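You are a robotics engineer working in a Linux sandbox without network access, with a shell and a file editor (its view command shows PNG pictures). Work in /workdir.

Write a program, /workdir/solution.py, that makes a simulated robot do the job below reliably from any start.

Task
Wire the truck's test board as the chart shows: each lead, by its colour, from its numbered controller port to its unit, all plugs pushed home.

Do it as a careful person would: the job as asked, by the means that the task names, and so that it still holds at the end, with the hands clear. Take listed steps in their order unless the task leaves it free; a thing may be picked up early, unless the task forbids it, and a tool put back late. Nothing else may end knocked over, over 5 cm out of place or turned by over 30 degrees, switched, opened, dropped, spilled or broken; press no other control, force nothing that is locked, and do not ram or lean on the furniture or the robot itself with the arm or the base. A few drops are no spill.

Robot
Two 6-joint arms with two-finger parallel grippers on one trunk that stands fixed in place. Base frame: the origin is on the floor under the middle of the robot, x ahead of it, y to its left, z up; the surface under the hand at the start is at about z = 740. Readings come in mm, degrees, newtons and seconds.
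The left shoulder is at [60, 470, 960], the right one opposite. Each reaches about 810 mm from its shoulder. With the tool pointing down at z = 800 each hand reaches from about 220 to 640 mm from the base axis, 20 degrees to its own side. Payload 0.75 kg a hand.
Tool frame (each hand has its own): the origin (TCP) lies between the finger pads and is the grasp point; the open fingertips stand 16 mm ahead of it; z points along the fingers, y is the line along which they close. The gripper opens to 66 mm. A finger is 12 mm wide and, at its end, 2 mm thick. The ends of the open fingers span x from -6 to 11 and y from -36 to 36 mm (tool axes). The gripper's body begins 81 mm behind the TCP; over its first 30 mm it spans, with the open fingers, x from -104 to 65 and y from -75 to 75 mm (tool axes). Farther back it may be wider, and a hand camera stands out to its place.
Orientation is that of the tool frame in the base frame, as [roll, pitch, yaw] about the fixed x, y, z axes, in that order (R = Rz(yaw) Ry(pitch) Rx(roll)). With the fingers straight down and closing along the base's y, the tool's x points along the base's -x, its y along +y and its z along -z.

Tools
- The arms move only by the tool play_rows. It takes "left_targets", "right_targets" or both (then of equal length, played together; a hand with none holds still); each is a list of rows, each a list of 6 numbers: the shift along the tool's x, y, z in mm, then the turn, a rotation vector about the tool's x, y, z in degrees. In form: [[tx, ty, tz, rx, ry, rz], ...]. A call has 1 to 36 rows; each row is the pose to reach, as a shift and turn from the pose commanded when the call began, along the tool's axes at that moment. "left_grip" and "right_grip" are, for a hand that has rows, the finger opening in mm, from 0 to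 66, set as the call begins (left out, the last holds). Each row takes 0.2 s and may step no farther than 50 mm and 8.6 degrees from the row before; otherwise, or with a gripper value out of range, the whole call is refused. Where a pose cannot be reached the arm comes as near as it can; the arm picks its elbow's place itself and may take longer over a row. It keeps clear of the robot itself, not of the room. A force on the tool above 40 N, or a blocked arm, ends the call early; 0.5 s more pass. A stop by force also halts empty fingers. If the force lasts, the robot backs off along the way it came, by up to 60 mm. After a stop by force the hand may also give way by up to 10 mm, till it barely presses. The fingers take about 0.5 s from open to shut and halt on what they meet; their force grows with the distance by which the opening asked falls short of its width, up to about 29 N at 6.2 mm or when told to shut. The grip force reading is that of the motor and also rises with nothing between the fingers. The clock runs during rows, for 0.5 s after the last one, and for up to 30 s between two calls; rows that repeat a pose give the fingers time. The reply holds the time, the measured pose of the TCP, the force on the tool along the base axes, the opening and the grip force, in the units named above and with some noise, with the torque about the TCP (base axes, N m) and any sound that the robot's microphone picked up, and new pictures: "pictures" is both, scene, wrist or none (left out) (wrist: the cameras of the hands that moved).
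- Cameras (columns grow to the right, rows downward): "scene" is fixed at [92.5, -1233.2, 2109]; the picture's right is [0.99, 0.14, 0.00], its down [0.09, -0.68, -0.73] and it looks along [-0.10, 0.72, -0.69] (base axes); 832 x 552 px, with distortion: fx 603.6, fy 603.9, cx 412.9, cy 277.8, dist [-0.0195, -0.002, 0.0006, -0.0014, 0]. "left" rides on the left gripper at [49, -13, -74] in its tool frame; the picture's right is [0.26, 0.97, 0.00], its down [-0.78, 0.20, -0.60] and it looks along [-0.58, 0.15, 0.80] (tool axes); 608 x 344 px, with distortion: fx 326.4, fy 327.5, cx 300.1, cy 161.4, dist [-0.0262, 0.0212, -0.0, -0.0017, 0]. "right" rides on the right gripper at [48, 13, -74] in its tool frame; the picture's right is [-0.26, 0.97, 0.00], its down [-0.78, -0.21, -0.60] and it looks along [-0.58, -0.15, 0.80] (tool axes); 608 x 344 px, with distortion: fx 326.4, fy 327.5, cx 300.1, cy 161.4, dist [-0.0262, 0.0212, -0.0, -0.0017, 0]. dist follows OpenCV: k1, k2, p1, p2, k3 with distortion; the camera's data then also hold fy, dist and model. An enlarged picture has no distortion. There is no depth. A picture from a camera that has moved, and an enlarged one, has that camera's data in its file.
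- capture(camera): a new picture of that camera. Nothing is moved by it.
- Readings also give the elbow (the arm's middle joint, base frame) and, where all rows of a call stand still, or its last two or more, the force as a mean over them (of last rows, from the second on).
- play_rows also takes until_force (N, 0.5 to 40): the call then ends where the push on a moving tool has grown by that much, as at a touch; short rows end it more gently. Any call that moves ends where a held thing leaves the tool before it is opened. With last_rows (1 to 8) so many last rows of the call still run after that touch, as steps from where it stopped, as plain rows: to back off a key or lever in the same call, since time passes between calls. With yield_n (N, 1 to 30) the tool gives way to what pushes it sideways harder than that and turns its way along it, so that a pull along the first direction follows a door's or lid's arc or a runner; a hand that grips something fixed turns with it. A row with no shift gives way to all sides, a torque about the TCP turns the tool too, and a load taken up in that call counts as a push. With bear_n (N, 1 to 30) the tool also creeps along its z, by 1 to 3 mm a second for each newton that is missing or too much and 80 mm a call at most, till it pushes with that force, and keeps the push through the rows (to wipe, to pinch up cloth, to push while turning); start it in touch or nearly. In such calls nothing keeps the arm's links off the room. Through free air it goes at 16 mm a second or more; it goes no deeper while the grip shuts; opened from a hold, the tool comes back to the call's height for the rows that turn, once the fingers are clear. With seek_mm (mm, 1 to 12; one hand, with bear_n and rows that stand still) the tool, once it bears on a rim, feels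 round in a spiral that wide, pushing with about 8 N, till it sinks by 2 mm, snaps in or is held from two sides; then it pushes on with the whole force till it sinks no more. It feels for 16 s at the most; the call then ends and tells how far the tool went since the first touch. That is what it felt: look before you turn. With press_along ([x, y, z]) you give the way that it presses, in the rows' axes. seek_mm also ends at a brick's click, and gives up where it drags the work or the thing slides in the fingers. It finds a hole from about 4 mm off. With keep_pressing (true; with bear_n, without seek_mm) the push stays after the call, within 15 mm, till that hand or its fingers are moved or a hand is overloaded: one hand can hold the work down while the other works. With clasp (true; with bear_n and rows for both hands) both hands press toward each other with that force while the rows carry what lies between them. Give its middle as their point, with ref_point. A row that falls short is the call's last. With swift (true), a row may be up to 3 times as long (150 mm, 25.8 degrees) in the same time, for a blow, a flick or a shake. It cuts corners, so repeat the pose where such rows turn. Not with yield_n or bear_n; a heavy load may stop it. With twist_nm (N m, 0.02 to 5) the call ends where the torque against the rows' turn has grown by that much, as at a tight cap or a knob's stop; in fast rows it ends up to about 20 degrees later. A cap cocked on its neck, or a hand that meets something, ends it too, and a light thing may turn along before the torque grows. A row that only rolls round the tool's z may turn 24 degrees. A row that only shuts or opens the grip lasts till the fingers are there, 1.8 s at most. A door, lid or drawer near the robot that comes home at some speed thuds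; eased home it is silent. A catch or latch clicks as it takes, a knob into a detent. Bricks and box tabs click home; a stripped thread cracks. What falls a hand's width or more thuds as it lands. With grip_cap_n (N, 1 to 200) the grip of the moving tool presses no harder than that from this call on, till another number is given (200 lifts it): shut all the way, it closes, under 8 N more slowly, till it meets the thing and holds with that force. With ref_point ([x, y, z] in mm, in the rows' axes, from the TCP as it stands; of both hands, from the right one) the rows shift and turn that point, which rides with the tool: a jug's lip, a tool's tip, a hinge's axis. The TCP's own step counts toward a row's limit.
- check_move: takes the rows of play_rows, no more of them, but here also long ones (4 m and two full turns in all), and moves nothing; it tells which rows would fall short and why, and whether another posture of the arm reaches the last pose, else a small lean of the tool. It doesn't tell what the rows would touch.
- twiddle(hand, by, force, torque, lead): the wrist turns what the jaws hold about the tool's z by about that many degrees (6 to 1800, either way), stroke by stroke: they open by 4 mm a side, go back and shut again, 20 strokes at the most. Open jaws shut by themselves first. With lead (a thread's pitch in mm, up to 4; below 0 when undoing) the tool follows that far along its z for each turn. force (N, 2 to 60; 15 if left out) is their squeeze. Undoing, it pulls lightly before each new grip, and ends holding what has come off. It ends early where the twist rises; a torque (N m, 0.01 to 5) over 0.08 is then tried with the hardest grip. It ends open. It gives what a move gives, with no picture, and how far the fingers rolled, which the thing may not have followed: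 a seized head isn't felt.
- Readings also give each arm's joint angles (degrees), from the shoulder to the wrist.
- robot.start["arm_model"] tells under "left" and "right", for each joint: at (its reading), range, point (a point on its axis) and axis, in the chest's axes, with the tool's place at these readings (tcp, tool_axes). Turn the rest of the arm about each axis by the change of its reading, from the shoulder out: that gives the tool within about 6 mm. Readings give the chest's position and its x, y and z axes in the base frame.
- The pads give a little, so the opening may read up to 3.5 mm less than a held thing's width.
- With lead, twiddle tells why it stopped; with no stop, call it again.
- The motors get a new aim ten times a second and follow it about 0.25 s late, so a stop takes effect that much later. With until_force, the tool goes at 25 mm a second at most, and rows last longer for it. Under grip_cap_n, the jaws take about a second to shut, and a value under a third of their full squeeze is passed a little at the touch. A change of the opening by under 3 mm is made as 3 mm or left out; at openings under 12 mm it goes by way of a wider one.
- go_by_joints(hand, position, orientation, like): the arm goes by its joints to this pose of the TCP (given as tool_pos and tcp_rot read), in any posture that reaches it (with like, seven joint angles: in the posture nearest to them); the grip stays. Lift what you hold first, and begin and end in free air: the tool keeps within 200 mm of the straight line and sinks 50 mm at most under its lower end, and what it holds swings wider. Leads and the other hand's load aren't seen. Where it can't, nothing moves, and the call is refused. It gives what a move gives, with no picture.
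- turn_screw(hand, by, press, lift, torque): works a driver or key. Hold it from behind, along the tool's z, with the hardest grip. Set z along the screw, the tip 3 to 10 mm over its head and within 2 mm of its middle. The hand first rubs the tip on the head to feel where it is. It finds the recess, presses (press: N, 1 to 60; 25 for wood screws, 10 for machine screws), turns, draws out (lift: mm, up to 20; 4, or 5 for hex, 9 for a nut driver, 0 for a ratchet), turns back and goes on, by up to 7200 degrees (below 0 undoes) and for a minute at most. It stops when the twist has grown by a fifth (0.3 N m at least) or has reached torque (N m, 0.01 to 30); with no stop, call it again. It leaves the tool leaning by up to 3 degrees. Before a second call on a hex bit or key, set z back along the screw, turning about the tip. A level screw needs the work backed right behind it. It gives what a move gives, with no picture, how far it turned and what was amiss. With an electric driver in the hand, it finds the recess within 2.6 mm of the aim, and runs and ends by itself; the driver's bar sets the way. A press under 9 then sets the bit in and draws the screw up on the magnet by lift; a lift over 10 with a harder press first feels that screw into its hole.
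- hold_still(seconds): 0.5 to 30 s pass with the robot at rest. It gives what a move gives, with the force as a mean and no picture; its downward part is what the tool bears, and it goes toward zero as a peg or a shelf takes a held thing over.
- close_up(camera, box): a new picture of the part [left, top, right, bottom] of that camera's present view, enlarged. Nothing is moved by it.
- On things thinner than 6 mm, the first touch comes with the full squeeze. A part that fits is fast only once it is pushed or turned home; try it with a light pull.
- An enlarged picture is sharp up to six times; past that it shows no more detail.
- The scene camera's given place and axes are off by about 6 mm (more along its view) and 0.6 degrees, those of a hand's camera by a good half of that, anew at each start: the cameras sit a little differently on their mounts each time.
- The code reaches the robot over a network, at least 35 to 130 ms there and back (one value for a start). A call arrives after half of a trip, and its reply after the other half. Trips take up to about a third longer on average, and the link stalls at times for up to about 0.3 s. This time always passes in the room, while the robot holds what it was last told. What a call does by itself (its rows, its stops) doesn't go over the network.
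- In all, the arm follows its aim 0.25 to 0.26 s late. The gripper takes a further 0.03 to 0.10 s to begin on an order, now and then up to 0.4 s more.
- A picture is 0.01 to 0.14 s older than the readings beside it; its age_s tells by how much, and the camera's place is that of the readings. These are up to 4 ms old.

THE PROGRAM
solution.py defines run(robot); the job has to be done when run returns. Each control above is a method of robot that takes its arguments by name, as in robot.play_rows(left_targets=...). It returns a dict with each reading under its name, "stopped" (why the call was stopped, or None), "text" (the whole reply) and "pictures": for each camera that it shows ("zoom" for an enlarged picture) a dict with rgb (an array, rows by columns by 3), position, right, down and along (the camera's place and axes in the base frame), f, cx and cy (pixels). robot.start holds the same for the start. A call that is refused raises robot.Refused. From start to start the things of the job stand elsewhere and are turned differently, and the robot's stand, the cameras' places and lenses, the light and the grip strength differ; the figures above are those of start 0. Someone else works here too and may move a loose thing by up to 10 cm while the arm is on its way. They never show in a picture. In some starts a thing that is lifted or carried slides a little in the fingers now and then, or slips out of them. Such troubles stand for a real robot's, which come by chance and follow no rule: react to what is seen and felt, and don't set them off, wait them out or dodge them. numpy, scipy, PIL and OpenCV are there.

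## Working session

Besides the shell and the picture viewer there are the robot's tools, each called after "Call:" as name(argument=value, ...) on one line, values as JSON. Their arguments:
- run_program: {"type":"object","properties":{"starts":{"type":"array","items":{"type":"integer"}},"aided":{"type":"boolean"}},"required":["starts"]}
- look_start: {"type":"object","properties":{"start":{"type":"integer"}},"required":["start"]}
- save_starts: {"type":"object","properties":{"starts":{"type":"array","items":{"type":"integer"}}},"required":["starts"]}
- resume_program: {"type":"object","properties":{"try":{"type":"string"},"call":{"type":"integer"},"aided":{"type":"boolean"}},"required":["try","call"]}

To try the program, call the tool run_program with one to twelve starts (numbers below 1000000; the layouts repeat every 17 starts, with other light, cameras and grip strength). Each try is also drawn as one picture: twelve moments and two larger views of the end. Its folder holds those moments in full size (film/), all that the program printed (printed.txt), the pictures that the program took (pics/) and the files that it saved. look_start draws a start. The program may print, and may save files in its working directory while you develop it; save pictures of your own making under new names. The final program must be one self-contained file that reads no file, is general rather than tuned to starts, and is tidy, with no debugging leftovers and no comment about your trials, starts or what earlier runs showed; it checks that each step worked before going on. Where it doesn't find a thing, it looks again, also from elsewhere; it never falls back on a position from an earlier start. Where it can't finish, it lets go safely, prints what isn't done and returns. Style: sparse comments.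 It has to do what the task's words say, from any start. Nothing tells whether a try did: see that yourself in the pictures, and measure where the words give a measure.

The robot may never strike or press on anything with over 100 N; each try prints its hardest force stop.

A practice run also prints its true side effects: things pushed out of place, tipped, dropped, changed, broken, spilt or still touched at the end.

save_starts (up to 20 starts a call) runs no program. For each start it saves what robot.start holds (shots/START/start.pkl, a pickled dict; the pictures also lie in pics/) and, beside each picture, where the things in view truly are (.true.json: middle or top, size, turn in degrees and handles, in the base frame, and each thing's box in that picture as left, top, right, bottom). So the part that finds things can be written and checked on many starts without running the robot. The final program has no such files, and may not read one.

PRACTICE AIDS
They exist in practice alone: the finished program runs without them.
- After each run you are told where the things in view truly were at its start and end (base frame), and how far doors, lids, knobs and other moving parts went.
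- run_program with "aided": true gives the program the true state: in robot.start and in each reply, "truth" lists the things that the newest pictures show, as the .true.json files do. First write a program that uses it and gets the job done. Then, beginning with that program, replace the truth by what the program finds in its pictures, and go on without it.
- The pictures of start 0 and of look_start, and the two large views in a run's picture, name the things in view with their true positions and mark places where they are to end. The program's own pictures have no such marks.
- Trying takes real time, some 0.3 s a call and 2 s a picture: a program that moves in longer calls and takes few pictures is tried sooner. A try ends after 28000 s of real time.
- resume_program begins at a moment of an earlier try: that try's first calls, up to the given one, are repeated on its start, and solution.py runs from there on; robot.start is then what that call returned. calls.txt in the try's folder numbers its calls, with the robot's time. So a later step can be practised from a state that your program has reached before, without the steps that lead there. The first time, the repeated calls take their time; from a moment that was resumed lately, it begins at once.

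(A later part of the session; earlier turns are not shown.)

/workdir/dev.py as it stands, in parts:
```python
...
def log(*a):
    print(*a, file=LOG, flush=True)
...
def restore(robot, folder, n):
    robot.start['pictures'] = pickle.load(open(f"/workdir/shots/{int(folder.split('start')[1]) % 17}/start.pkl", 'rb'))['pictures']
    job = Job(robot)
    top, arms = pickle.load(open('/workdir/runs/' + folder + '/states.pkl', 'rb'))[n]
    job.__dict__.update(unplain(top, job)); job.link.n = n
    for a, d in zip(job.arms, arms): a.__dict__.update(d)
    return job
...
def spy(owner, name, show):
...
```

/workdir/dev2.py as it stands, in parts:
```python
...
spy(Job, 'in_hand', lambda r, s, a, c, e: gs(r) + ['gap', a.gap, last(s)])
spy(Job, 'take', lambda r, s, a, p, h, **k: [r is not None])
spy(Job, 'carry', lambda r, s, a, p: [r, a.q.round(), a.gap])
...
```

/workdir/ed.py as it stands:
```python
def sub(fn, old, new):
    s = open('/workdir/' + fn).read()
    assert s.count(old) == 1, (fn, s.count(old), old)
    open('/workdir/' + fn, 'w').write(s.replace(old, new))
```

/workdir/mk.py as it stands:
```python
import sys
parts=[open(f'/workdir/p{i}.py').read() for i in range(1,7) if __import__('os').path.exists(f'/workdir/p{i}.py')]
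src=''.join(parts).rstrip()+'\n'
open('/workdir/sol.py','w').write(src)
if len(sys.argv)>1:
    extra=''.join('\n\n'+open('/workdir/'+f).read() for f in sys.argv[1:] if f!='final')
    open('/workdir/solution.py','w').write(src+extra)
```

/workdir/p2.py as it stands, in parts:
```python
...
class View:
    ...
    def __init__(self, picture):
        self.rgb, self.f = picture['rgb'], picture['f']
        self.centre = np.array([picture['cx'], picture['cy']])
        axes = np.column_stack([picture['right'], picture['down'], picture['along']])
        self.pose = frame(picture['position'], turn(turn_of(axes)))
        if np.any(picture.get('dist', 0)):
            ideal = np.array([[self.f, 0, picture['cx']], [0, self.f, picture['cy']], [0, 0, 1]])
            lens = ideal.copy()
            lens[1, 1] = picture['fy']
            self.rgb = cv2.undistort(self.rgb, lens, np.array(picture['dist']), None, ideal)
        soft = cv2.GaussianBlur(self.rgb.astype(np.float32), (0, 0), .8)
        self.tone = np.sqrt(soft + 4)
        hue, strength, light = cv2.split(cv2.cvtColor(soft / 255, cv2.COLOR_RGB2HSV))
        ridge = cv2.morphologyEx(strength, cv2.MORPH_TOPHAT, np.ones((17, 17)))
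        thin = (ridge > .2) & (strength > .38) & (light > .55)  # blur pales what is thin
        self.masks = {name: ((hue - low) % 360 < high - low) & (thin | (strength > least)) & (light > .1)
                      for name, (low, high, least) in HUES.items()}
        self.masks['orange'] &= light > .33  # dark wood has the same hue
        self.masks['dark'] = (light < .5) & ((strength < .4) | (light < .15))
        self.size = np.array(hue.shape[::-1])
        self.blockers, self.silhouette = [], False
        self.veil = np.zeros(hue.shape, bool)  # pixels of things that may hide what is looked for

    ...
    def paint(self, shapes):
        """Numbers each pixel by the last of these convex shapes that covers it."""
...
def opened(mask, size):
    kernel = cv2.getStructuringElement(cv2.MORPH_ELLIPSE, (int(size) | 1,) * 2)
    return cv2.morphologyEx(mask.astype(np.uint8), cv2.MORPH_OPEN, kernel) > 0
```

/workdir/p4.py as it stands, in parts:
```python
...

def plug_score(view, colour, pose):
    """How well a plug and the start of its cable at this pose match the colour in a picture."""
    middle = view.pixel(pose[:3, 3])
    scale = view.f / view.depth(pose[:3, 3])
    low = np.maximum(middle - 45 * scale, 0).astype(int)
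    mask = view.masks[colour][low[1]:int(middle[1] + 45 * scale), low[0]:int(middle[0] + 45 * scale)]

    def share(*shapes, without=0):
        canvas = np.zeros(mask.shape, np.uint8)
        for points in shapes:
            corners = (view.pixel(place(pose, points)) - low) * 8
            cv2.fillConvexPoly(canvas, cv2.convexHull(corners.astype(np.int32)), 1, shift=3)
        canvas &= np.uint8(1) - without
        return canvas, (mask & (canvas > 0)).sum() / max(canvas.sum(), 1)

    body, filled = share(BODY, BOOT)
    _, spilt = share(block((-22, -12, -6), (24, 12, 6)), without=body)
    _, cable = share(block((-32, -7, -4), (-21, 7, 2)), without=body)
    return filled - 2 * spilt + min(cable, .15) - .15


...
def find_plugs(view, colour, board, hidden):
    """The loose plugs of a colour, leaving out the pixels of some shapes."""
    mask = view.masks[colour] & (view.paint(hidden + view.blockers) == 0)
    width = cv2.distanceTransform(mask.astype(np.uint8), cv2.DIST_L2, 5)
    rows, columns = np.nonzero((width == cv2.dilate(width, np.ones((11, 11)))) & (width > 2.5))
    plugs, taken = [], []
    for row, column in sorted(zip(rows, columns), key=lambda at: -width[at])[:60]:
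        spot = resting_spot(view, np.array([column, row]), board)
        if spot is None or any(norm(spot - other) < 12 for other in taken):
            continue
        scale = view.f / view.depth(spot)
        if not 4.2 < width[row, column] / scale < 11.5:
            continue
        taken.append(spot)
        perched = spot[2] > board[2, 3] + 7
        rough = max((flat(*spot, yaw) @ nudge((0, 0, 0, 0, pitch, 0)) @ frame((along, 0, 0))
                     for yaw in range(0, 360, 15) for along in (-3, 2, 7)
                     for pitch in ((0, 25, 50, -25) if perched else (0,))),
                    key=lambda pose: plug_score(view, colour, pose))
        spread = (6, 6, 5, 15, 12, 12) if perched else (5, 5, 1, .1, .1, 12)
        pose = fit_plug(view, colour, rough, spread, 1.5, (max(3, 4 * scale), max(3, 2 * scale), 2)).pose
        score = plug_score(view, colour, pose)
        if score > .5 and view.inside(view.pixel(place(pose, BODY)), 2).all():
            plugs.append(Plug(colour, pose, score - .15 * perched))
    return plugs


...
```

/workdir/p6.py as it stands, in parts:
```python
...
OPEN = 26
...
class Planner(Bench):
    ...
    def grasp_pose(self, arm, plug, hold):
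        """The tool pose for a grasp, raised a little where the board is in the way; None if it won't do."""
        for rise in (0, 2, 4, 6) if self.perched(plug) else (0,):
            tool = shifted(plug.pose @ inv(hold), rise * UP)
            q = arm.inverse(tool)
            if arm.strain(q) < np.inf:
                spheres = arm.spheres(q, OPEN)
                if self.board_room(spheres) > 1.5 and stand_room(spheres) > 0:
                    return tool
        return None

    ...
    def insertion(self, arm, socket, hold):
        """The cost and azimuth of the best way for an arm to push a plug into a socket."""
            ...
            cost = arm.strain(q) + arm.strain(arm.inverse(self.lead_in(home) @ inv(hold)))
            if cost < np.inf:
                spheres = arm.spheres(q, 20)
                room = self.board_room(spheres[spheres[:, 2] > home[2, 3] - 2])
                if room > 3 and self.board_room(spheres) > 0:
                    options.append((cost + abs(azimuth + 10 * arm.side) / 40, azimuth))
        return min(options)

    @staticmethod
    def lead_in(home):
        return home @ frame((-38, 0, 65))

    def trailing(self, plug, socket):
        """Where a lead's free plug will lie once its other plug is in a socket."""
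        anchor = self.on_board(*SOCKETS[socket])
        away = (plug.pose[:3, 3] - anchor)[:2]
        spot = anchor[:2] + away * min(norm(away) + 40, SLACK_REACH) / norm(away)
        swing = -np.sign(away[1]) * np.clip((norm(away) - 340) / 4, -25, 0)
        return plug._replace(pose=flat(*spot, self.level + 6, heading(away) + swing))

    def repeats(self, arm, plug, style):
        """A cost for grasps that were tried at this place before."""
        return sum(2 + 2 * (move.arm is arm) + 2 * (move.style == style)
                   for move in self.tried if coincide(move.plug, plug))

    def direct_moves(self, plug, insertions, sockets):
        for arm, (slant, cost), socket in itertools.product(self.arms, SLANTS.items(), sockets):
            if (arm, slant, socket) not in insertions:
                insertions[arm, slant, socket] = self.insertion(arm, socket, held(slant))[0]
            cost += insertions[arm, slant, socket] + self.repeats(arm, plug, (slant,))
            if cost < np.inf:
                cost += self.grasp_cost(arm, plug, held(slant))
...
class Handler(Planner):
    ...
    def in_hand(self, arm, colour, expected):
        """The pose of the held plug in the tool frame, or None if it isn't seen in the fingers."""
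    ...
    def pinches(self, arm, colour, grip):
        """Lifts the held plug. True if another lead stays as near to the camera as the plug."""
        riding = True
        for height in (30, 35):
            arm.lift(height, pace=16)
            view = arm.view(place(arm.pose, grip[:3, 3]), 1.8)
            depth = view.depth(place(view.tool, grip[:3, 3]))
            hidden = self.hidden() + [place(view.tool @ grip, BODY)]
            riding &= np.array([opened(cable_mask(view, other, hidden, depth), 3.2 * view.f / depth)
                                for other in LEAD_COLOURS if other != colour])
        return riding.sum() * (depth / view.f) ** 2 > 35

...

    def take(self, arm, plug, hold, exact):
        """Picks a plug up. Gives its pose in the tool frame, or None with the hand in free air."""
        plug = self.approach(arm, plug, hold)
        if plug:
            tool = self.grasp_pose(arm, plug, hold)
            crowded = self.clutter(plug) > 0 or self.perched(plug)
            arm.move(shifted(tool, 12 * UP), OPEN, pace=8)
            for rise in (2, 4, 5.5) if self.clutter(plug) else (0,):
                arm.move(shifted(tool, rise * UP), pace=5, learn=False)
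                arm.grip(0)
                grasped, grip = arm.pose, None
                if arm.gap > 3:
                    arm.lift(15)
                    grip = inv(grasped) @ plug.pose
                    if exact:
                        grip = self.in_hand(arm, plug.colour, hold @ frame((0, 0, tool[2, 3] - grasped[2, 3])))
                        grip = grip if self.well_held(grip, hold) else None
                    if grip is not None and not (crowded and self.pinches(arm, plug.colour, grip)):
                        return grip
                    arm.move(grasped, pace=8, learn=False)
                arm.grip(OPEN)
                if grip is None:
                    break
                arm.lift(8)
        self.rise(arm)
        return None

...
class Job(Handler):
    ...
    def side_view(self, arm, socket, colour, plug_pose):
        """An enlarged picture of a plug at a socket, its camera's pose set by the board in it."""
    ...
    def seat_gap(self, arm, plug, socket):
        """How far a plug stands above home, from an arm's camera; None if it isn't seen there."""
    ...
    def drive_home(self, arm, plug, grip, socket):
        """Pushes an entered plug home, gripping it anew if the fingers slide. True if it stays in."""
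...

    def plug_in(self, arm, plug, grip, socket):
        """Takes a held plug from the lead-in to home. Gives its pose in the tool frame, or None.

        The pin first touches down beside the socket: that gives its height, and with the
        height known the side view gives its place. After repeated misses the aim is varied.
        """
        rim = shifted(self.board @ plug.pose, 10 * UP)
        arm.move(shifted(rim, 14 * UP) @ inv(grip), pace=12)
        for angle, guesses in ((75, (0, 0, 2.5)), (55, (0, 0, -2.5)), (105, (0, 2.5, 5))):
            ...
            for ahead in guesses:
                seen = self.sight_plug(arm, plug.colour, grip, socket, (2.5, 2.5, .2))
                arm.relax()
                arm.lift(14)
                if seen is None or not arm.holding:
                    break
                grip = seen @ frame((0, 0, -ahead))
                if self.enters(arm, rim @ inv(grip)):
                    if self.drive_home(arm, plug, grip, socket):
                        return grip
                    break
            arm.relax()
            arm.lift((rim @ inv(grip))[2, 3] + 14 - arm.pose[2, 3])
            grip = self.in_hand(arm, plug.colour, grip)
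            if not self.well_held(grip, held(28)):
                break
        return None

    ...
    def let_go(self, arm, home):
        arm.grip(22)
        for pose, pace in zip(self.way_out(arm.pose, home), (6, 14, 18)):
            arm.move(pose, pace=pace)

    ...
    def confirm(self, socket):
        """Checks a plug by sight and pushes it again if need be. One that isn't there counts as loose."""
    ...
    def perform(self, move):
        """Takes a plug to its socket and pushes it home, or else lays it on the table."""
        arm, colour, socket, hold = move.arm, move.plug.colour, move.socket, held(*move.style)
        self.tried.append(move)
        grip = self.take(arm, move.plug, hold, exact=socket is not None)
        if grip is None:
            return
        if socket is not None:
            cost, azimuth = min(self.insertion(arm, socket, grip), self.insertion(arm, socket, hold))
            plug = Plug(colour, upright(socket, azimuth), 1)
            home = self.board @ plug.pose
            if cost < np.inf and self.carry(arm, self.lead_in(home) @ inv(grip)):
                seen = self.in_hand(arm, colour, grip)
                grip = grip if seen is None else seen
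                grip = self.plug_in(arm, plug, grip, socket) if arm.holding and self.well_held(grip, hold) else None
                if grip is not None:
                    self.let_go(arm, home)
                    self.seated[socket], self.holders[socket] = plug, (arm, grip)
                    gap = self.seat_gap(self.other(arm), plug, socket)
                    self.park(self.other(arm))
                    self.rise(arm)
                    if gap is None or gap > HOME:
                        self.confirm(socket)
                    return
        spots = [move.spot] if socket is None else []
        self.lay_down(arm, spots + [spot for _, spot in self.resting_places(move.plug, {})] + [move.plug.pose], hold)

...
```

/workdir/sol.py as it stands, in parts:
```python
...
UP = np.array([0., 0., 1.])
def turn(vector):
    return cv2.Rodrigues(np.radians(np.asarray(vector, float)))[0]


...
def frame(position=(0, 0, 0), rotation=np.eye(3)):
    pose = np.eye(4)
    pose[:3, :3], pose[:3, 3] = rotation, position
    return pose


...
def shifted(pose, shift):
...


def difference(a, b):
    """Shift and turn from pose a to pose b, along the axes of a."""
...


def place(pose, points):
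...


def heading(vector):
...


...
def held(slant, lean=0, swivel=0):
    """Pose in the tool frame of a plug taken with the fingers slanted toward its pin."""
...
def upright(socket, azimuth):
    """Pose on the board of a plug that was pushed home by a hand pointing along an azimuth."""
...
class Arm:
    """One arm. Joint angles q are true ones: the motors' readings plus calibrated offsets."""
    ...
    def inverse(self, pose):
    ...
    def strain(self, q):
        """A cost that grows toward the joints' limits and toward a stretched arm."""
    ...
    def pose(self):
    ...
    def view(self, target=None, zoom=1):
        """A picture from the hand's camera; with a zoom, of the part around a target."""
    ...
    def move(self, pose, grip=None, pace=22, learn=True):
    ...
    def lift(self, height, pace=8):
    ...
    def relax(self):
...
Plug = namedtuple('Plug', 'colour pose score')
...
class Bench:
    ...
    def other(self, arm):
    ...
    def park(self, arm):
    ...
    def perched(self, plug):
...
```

View /workdir/v/a.png

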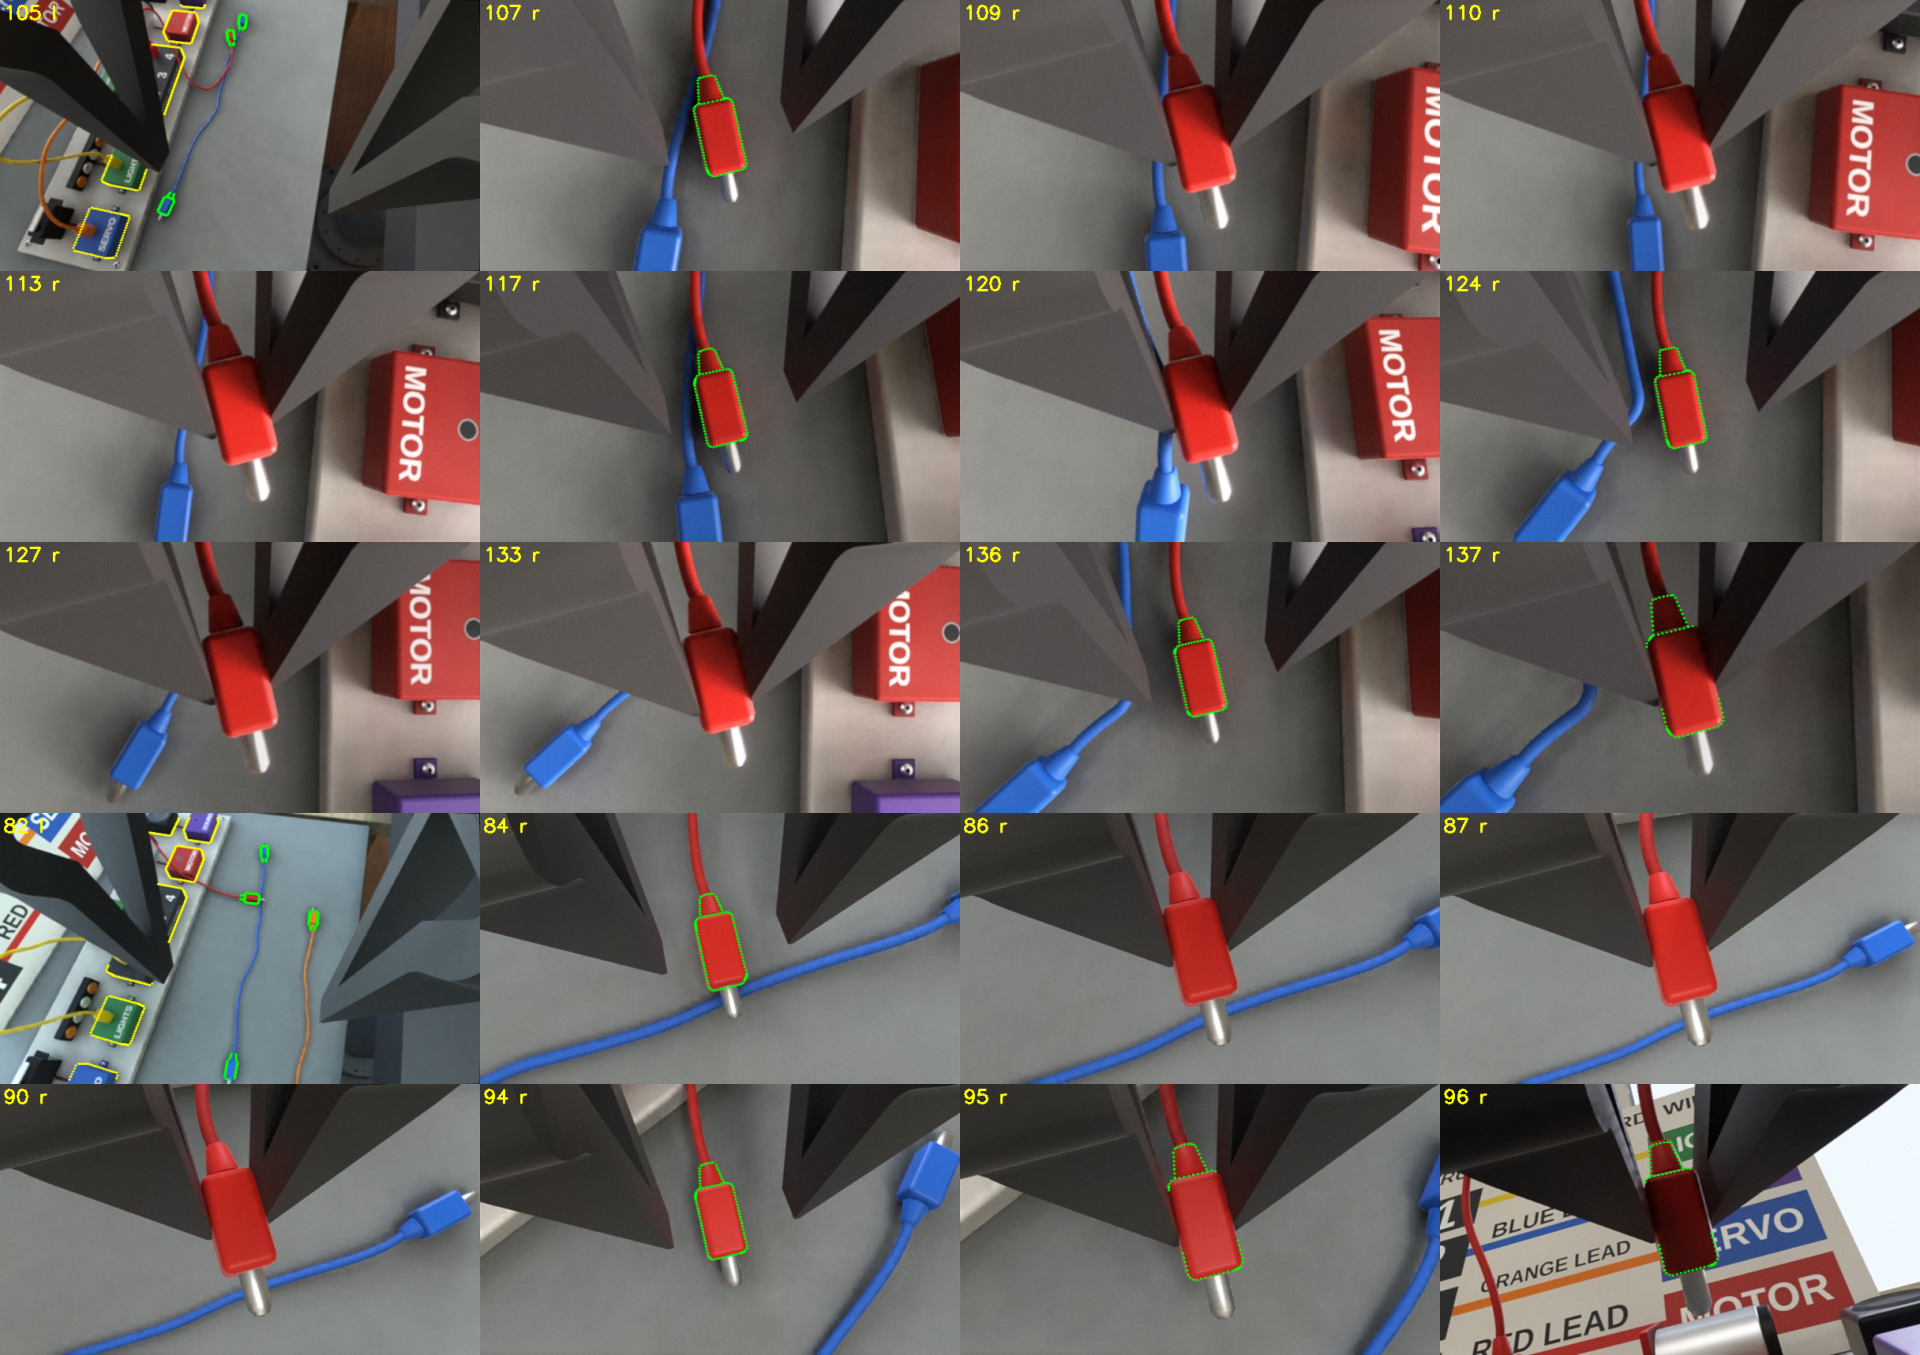

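```bash
cd /workdir && python - <<'E'
from ed import sub
sub('p2.py',"        self.masks['orange'] &= light > .33  # dark wood has the same hue\n","        self.bright = light > .33\n")
sub('p4.py',"    mask = view.masks[colour] & (view.paint(hidden + view.blockers) == 0)\n    width =","    mask = lead_mask(view, colour, hidden)\n    width =")
sub('p4.py','''    mask = view.masks[colour] & (view.paint(hidden + view.blockers) == 0)
    return mask & ~opened(''','''    return lead_mask(view, colour, hidden) & ~opened(''')
sub('p4.py','''def plug_score(''','''def lead_mask(view, colour, hidden):
    """Pixels of a lead's colour outside some shapes. Dark wood has the hue of orange."""
    mask = view.masks[colour] & (view.paint(hidden + view.blockers) == 0)
    return mask & view.bright if colour == 'orange' else mask


def plug_score(''')
sub('p6.py','''        """Lifts the held plug. True if another lead stays as near to the camera as the plug."""
        riding = True
        for height in (30, 35):
            arm.lift(height, pace=16)
''','''        """Lifts the held plug and moves it aside. True if another lead rides along."""
        inward = -np.sign(place(inv(self.board), arm.pose[:3, 3])[1]) * self.board[:3, 1]
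        riding = True
        for shift in (45 * UP, 20 * UP + 30 * inward):
            arm.move(shifted(arm.pose, shift), pace=16)
''')
E
python mk.py; grep -E "plan|take|close_look|in_hand|lay_down" runs/029_start39/log.txt | awk '{n=substr($1,2)+0} n>430&&n<570' | cut -c1-130;  grep -E "plan|take|close_look|in_hand|lay_down| move " runs/029_start44/log.txt | awk '{n=substr($1,2)+0} n>430&&n<470' | cut -c1-130;  grep -E "plan|take|close_look|in_hand|lay_down| move " runs/029_start29/log.txt | awk '{n=substr($1,2)+0} n>440&&n<470' | cut -c1-130
```

```text
[431 v113] plan 0
[438 v115] plan -10.1 r yellow(474,-95,745 -168 s0.79) (-28, 0, 0) ->(array([289., -96.]), -160); 27
[441 v116] close_look yellow(477,-97,749 -165 s0.66) 0.44/28 0.49/47 
[442 v116] take False
[447 v118] plan -4.0 r yellow(474,-95,745 -168 s0.79) (-28, 0, 0) ->(array([289., -96.]), -160); 27
[450 v119] close_look yellow(474,-98,751 -179 s0.75) 0.94/63 0.90/95 
[452 v120] close_look yellow(473,-97,752 -170 s0.69) 0.38/24 0.51/47 
[460 v122] take True
[464 v122] lay_down
[466 v123] plan -22.3 r yellow(358,-79,744 178 s0.90) (22,) ->green; 2
[469 v124] close_look yellow(358,-80,749 171 s0.92) 0.94/63 0.92/98 
[471 v125] close_look yellow(358,-80,749 171 s0.92) 0.94/64 0.91/96 
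[476 v126] in_hand [ 2.99  0.12 14.85] slant 40.6 gap 10.9 1.00/89 0.76/63 1.00/88
[479 v126] take False
[481 v127] plan -16.9 r yellow(359,-76,744 177 s0.89) (17,) ->green; 2
[484 v128] close_look yellow(358,-78,749 171 s0.93) 0.90/60 0.92/97 
[486 v129] close_look yellow(359,-78,748 171 s0.91) 0.90/61 0.94/102 
[491 v130] in_hand [ 2.98  0.04 13.95] slant 35.4 gap 10.9 1.00/88 0.95/84 0.34/30
[494 v130] take False
[496 v131] plan -12.0 r yellow(361,-74,744 176 s0.87) (22,) ->green; 2
[499 v132] close_look yellow(360,-75,749 169 s0.93) 0.94/63 0.92/97 
[501 v133] close_look yellow(361,-75,747 170 s0.91) 0.93/63 0.92/98 
[506 v134] in_hand [ 5.61 -0.15 13.11] slant 38.7 gap 10.9 1.00/91 0.42/31 0.99/90
[509 v134] take False
[511 v135] plan -6.9 r yellow(363,-70,744 174 s0.89) (17,) ->green; 167
[514 v136] close_look yellow(363,-71,748 167 s0.93) 0.91/61 0.94/97 
[516 v137] close_look yellow(363,-71,748 168 s0.92) 0.90/61 0.99/107 
[521 v138] in_hand [ 4.88 -0.21 12.7 ] slant 34.4 gap 10.9 1.00/93 0.77/64 0.99/91
[524 v138] take False
[526 v139] plan -4.4 l yellow(364,-69,744 173 s0.88) (-28, 0, 0) ->(array([289.,  88.]), 160); 167
[531 v140] close_look yellow(372,-71,743 170 s0.86) 0.83/52 0.76/75 
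[533 v141] close_look yellow(369,-71,746 169 s0.87) 0.78/49 0.81/51 0.80/76 
[537 v141] take True
[542 v141] lay_down
[544 v142] plan -22.9 r yellow(391,21,745 120 s0.86) (28,) ->green; 4
[549 v143] close_look yellow(390,25,746 120 s0.93) 0.90/57 0.97/102 
[551 v144] close_look yellow(390,25,745 120 s0.94) 0.96/67 0.99/106 
[556 v145] in_hand [ 6.03 -0.4  11.8 ] slant 34.5 gap 10.9 1.00/90 0.99/94 0.99/91
[556 v145] take True
[559 v146] in_hand [ 5.65 -0.57 13.68] slant 29.7 gap 10.9 0.88/81 0.86/77 0.84/75
[432 v116] move True r [448. -19. 929.] err [0.4 0.7 2.1]
[434 v117] plan -20.1 l orange(445,166,745 133 s0.57) (17,) ->blue; 1
[438 v117] move True l [445. 167. 816.] err [ 0.1  0.1 -2.2]
[439 v118] close_look orange(448,167,740 134 s0.90) 0.91/61 0.95/102 
[440 v118] move True l [445. 167. 929.] err [ 0.7 -2.3  2.2]
[440 v118] take False
[442 v119] plan -13.9 l orange(447,168,744 134 s0.73) (17,) ->blue; 1
[444 v119] move True l [447. 168. 815.] err [ 1.4 -0.1  1.2]
[445 v120] close_look orange(447,167,742 134 s0.90) 0.90/60 0.93/97 
[446 v120] move True l [448. 168. 929.] err [-0.4 -0.1 -0.9]
[446 v120] take False
[448 v121] plan -7.9 l orange(447,168,744 134 s0.72) (17,) ->blue; 118
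[450 v121] move True l [447. 169. 815.] err [-0.1 -1.2 -0. ]
[451 v122] close_look orange(448,167,740 134 s0.90) 0.93/62 0.94/101 
[452 v122] move True l [447. 167. 929.] err [-0.3  1.3 -1.3]
[452 v122] take False
[454 v123] plan -3.5 l orange(447,168,744 134 s0.73) (0, 0, 0) ->(array([385., 210.]), 130); 118
[456 v123] move True l [432. 184. 817.] err [ 0.9 -0.8  2.4]
[457 v124] close_look orange(448,167,743 135 s0.84) 0.82/54 0.86/88 
[458 v124] move True l [442. 172. 784.] err [0.8 2.1 1.1]
[459 v125] close_look orange(448,167,742 134 s0.85) 0.88/60 0.88/94 
[460 v125] move True l [452. 163. 767.] err [ 0.5 -0.7 -0.3]
[461 v125] move True l [452. 163. 755.] err [ 1.6 -1.7  0.8]
[463 v125] move True l [455. 161. 770.] err [-2.1  1.2 -3. ]
[463 v125] take True
[464 v125] move True l [452. 162. 834.] err [ 0.6 -0.5  1.2]
[466 v125] move True l [388. 206. 761.] err [-0.2  0.4 -0.4]
[468 v125] move True l [388. 209. 929.] err [ 1.5 -1.8  1.3]
[468 v125] lay_down
[447 v133] move True l [518.  13. 797.] err [ 0.  -0.6 -0.6]
[448 v133] move True l [471.  23. 819.] err [-0.2  0.7 -1.1]
[449 v133] move True l [432.  31. 849.] err [-0.2  0.3 -0.7]
[453 v134] move True l [432.  31. 928.] err [-0.5  0.2  0.3]
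[455 v135] plan -22.3 r blue(423,-194,744 -129 s0.68) (22,) ->purple; 13
[459 v135] move True r [ 426. -190.  814.] err [ 1.  -0.4 -0.6]
[460 v136] close_look blue(422,-192,742 -132 s0.91) 0.96/64 0.97/65 0.96/101 
[461 v136] move True r [ 427. -190.  928.] err [0.6 0.4 1.2]
[461 v136] take False
[463 v137] plan -17.4 r blue(423,-193,744 -132 s0.77) (17,) ->purple; 13
[465 v137] move True r [ 423. -193.  815.] err [-1.4  1.5  0.8]
[466 v138] close_look blue(423,-191,739 -135 s0.84) 0.78/52 0.73/76 
[467 v138] move True r [ 426. -188.  778.] err [-0.7  0.1  0.8]
[468 v139] close_look blue(423,-191,740 -135 s0.87) 0.94/64 0.87/90 
[469 v139] move True r [ 429. -185.  763.] err [ 0.2 -0.6 -0.4]
```

```bash
cd /workdir && python - <<'E'
from ed import sub
# grasp clearance at the nominal height
sub('p6.py','''        for rise in (0, 2, 4, 6) if self.perched(plug) else (0,):
            tool = shifted(plug.pose @ inv(hold), rise * UP)
            q = arm.inverse(tool)
            if arm.strain(q) < np.inf:
                spheres = arm.spheres(q, OPEN)
''','''        too_low = max(0, self.level + 6 - plug.pose[2, 3])
        for rise in (0, 2, 4, 6) if self.perched(plug) else (0,):
            tool = shifted(plug.pose @ inv(hold), rise * UP)
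            q = arm.inverse(tool)
            if arm.strain(q) < np.inf:
                spheres = arm.spheres(q, OPEN) + (0, 0, too_low, 0)
''')
sub('p6.py','''    @staticmethod
    def well_held(grip, hold):
        if grip is None:
            return False
        along, _, across, _, slant, _ = difference(hold, grip)
        return abs(along) < 7 and abs(across) < 6.5 and abs(slant) < 14
''','''    def well_held(self, arm, grip, hold, socket):
        """Whether a plug sits in the fingers near enough to the planned way to be plugged in."""
        if grip is None or not arm.holding:
            return False
        along, _, across, _, slant, _ = np.abs(difference(hold, grip))
        return (along < 7 and across < 6.5
                and (slant < 14 or slant < 22 and self.insertion(arm, socket, grip)[0] < np.inf))
''')
sub('p6.py','''    def take(self, arm, plug, hold, exact):
        """Picks a plug up. Gives its pose in the tool frame, or None with the hand in free air."""''',
'''    def take(self, arm, plug, hold, socket):
        """Picks a plug up. Gives its pose in the tool frame, or None with the hand in free air."""''')
sub('p6.py',"                    if exact:\n","                    if socket is not None:\n")
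sub('p6.py',"grip = grip if self.well_held(grip, hold) else None","grip = grip if self.well_held(arm, grip, hold, socket) else None")
sub('p6.py',"if not self.well_held(grip, held(28)):","if not self.well_held(arm, grip, held(28), socket):")
sub('p6.py',"hold, exact=socket is not None)","hold, socket)")
sub('p6.py',"if arm.holding and self.well_held(grip, hold) else None","if self.well_held(arm, grip, hold, socket) else None")
sub('p6.py','''            cost, azimuth = min(self.insertion(arm, socket, grip), self.insertion(arm, socket, hold))
''','''            cost, azimuth = self.insertion(arm, socket, grip)
            if cost == np.inf:
                cost, azimuth = self.insertion(arm, socket, hold)
''')
sub('p6.py',"self.seated[socket], self.holders[socket] = plug, (arm, grip)","self.seated[socket], self.holders[socket] = plug, (arm, frame(hold[:3, 3], grip[:3, :3]))")
sub('p6.py','''    def plug_in(self, arm, plug, grip, socket):''','''    @staticmethod
    def withdraw(arm, rim):
        """Draws the pin out of a socket, leaning the plug while it sticks. True if it came free."""
        arm.relax()
        start, mouth = arm.pose, rim @ frame((21, 0, 0))
        for lean in (0, -10, -20, 6):
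            tool = mouth @ frame(rotation=turn((0, lean, 0))) @ inv(mouth) @ start
            if lean:
                arm.move(tool, pace=3, learn=False)
            arm.move(shifted(tool, 9 * UP), pace=3, learn=False)
            if arm.pose[2, 3] > tool[2, 3] + 4.5:
                return True
        arm.move(start, pace=3, learn=False)
        return False

    def plug_in(self, arm, plug, grip, socket):''')
sub('p6.py','''                    if self.drive_home(arm, plug, grip, socket):
''','''                    if self.drive_home(arm, plug, grip, socket) or not self.withdraw(arm, rim):
''')
sub('dev2.py',"spy(Job, 'take', lambda r, s, a, p, h, **k: [r is not None])","spy(Job, 'take', lambda r, *a: [r is not None])\nsspy('withdraw', lambda r, *a: [r])")
E
cat > e7.py <<'E'
def _run(robot):
    job = restore(robot, '029_start46', 288)
    arm, socket = job.arms[0], 'blue'
    az = round(heading(job.board[:3, :3].T @ arm.pose[:3, 2]) / 12) * 12
    plug = Plug('orange', upright(socket, az), 1)
    home = job.board @ plug.pose
    rim = shifted(home, 10 * UP)
    grip = held(18) ; grip[:3, 3] = (6.7, .6, 15)
    log('az', az)
    _m = Arm.move
    def mv(self, *a, **k):
        r = _m(self, *a, **k); job.side_view(job.arms[1], socket, 'orange', self.pose @ grip); return r
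    Arm.move = mv
    free = job.withdraw(arm, rim)
    Arm.move = _m
    if free:
        arm.relax(); arm.lift((rim @ inv(grip))[2, 3] + 14 - arm.pose[2, 3])
        grip = job.in_hand(arm, 'orange', grip)
        log('well', job.well_held(arm, grip, held(28), socket))
        grip = job.plug_in(arm, plug, grip, socket)
    if grip is not None:
        job.let_go(arm, home)
        job.seated[socket], job.holders[socket] = plug, (arm, frame(held(0)[:3, 3], grip[:3, :3]))
        job.seat_gap(job.other(arm), plug, socket); job.park(job.other(arm)); job.rise(arm)
        print(job.confirm(socket))
E
python mk.py dev.py dev2.py e7.py; sed -n 286,291p runs/029_start46/calls.txt | cut -c1-150
```

```text
286 520.7 s play_rows
287 522.2 s play_rows
288 522.3 s close_up
289 523.7 s play_rows
290 525.4 s play_rows
291 527.2 s play_rows
```

Call:
resume_program(try="029_start46", call=288)

```text
start 46: the program ran to its end; ended at 586 s after 54 calls; force stops 0; side effects: tw orange lead a is still touched; picture: runs/030_start46/film.png
truly, at the start (base frame, mm): orange lead middle [360.0, 3.0, 743.0]; orange plug middle [378.0, 174.0, 746.0], turned -87.0 degrees; orange plug middle [341.0, -169.0, 746.0], turned -115.0 degrees; yellow lead middle [286.0, -25.0, 743.0]; yellow plug middle [278.0, -198.0, 746.0], turned -112.0 degrees; red lead middle [430.0, 128.0, 744.0]; red plug middle [406.0, 299.0, 746.0], turned -35.0 degrees; red plug middle [442.0, -43.0, 746.0], turned -78.0 degrees; blue lead middle [431.0, -16.0, 743.0]; blue plug middle [444.0, 156.0, 746.0], turned 32.0 degrees; blue plug middle [428.0, -188.0, 746.0], turned -120.0 degrees; printed battery cover middle [430.0, 360.0, 749.0], turned -85.0 degrees; test board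 middle [561.0, -10.0, 768.0], turned -89.0 degrees; spares box right front ear middle [375.0, 437.0, 741.0], turned to -0.0 degrees (shut 90.0, open 0.0); spares box right side middle [464.0, 437.0, 741.0], turned to -0.0 degrees (shut 90.0, open 0.0)
truly, at the end (base frame, mm): orange lead middle [536.0, 93.0, 861.0]; orange plug middle [527.0, 210.0, 807.0], turned -13.0 degrees; orange plug middle [540.0, -28.0, 787.0], turned -162.0 degrees; yellow lead middle [537.0, 108.0, 871.0]; yellow plug middle [525.0, 120.0, 785.0], turned -14.0 degrees; yellow plug middle [537.0, 44.0, 787.0], turned -152.0 degrees; red lead middle [430.0, 128.0, 744.0]; red plug middle [406.0, 299.0, 746.0], turned -35.0 degrees; red plug middle [442.0, -43.0, 746.0], turned -78.0 degrees; blue lead middle [431.0, -16.0, 743.0]; blue plug middle [444.0, 156.0, 746.0], turned 35.0 degrees; blue plug middle [428.0, -188.0, 746.0], turned -123.0 degrees; printed battery cover middle [430.0, 360.0, 749.0], turned -85.0 degrees; test board middle [557.0, -9.0, 768.0], turned -88.0 degrees; spares box right back ear middle [552.0, 437.0, 741.0], turned to 0.0 degrees (shut 90.0, open 0.0); spares box right side middle [464.0, 437.0, 741.0], turned to -0.0 degrees (shut 90.0, open 0.0)
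truly, parts that move: spares box right front ear turns from 90 (shut) to 0 (open) degrees: -0 at the start, -0 to -0 on the way, -0 at the end; spares box right side turns from 90 (shut) to 0 (open) degrees: -0 at the start, -0 to -0 on the way, -0 at the end; spares box right back ear turns from 90 (shut) to 0 (open) degrees: 0 at the start, 0 to 0 on the way, 0 at the end; spares box inner wall turns from 90 (shut) to 0 (open) degrees: -0 at the start, -0 to -0 on the way, -0 at the end; spares box wall top turns from 90 (shut) to 0 (open) degrees: -0 at the start, -0 to -0 on the way, -0 at the end; spares box front wall turns from 90 (shut) to 0 (open) degrees: -0 at the start, -0 to -0 on the way, -0 at the end; spares box right lid wing turns from 90 (shut) to 0 (open) degrees: 0 at the start, 0 to 0 on the way, 0 at the end
3 seated 514s cpu 3s
```

```bash
cd /workdir && cut -c1-150 runs/030_start46/log.txt | head -80; python vw.py 030_start46 4 480 0-11
```

```text
az -12
[290 v-1] move True l [516. 206. 800.] err [-3.2  0.2 -8.5]
[292 v0] move True l [520. 205. 793.] err [-3.2 -0.2  0.6]
[294 v1] move True l [520. 205. 802.] err [-3.2 -0.2 -8. ]
[296 v2] move True l [523. 205. 794.] err [-2.6 -0.1  0.9]
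[298 v3] move True l [523. 205. 803.] err [-3.5  0.  -7.8]
[300 v4] move True l [514. 206. 790.] err [ 1.3 -2.3  3.8]
[302 v5] move True l [514. 206. 799.] err [ 0.8  1.5 -0.5]
[303 v6] withdraw True
[305 v6] move True l [515. 208. 818.] err [-0.6  1.1 -1.1]
[306 v7] in_hand [-0.26  0.94 12.99] slant 23.6 gap 10.8 0.86/88 0.91/87 0.26/22
well True
[307 v7] move True l [517. 204. 812.] err [ 0.4 -0.1  0.5]
[308 v7] watch True [ 55.  43.  54.   3.  64. -10.]
[309 v8] sight_plug d [ 2.9  0.4 -0.7] 5.2 tip [ 5.5 -0.5 14.3] 0.78/80 0.62/48 
[310 v8] move True l [505. 203. 805.] err [-1.3  0.   0.2]
[311 v8] press 4 err [-2.66  0.93 -4.58] F [-0.46, -0.42, 4.92] 10.8
[312 v8] press 4 err [-2.34  0.79  1.78] F [-6.28, 3.2, 14.13] 10.8
[312 v8] touch_down 1.6
[313 v9] sight_plug d [-3.  -3.3 -0.1] -1.5 tip [-14.9  -2.3  -0.1] 0.76/64 0.60/45 
[315 v9] move True l [503. 204. 813.] err [-0.6 -0.1  0.9]
[316 v9] move True l [517. 207. 810.] err [-0.6  0.5 -0.4]
[317 v9] move True l [517. 207. 804.] err [-0.2  0.6 -0.5]
[318 v9] move True l [517. 207. 801.] err [ 0.4 -0.2  0.4]
[319 v9] move True l [517. 207. 797.] err [ 0.8 -0.7  2.5]
[320 v9] press 3.5 err [ 0.3  -0.09  1.  ] F [1.2, -0.37, 8.51] 10.8
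[321 v9] press 7 err [ 0.11 -0.09  0.9 ] F [-2.73, 0.88, 13.91] 10.8
[321 v9] enters False [ 1.2 -0.9  1.1]
[322 v10] sight_plug d [-2.2 -2.9 -0. ] -0.5 tip [-1.  -4.   1.2] 0.71/59 0.56/45 
[324 v10] move True l [518. 206. 814.] err [-0.1 -0.7  0.4]
[325 v10] move True l [519. 209. 810.] err [-2.8 -1.1 -2.8]
[326 v10] move True l [519. 209. 804.] err [-0.7  0.5 -0.3]
[327 v10] move True l [519. 209. 801.] err [ 0.5  0.5 -0.2]
[328 v10] move True l [519. 209. 797.] err [ 1.1 -0.4  2.4]
[329 v10] press 3.5 err [ 0.32 -0.08  0.9 ] F [-3.24, 1.12, 9.7] 10.8
[330 v10] press 7 err [-0.1  0.   1. ] F [0.42, 0.52, 12.93] 10.8
[330 v10] enters False [ 1.3 -0.4  1. ]
[331 v11] sight_plug d [ 0.1 -0.3 -0. ] -0.3 tip [ 1.5 -0.9  1.1] 0.73/61 0.54/43 
[333 v11] move True l [521. 209. 813.] err [1.2 0.2 0.9]
[334 v11] move True l [517. 210. 810.] err [0.8 0.7 0.8]
[335 v11] move True l [517. 210. 804.] err [-0.7  0.  -0. ]
[336 v11] move True l [517. 210. 801.] err [-0.2  0.1 -0.7]
[337 v11] move True l [517. 210. 797.] err [ 1.1 -0.3  2.5]
[338 v11] press 3.5 err [0.31 0.02 0.9 ] F [1.04, -1.32, 7.73] 10.8
[339 v11] press 7 err [ 0.12 -0.09  0.91] F [-2.05, 0.69, 13.29] 10.8
[339 v11] enters False [ 1.6 -0.4  1. ]
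[341 v11] move True l [518. 210. 812.] err [ 0.9 -0.4  0.3]
[342 v12] in_hand none gap 10.8 0.23/20 0.27/17 0.15/13
[342 v12] plug_in False
```

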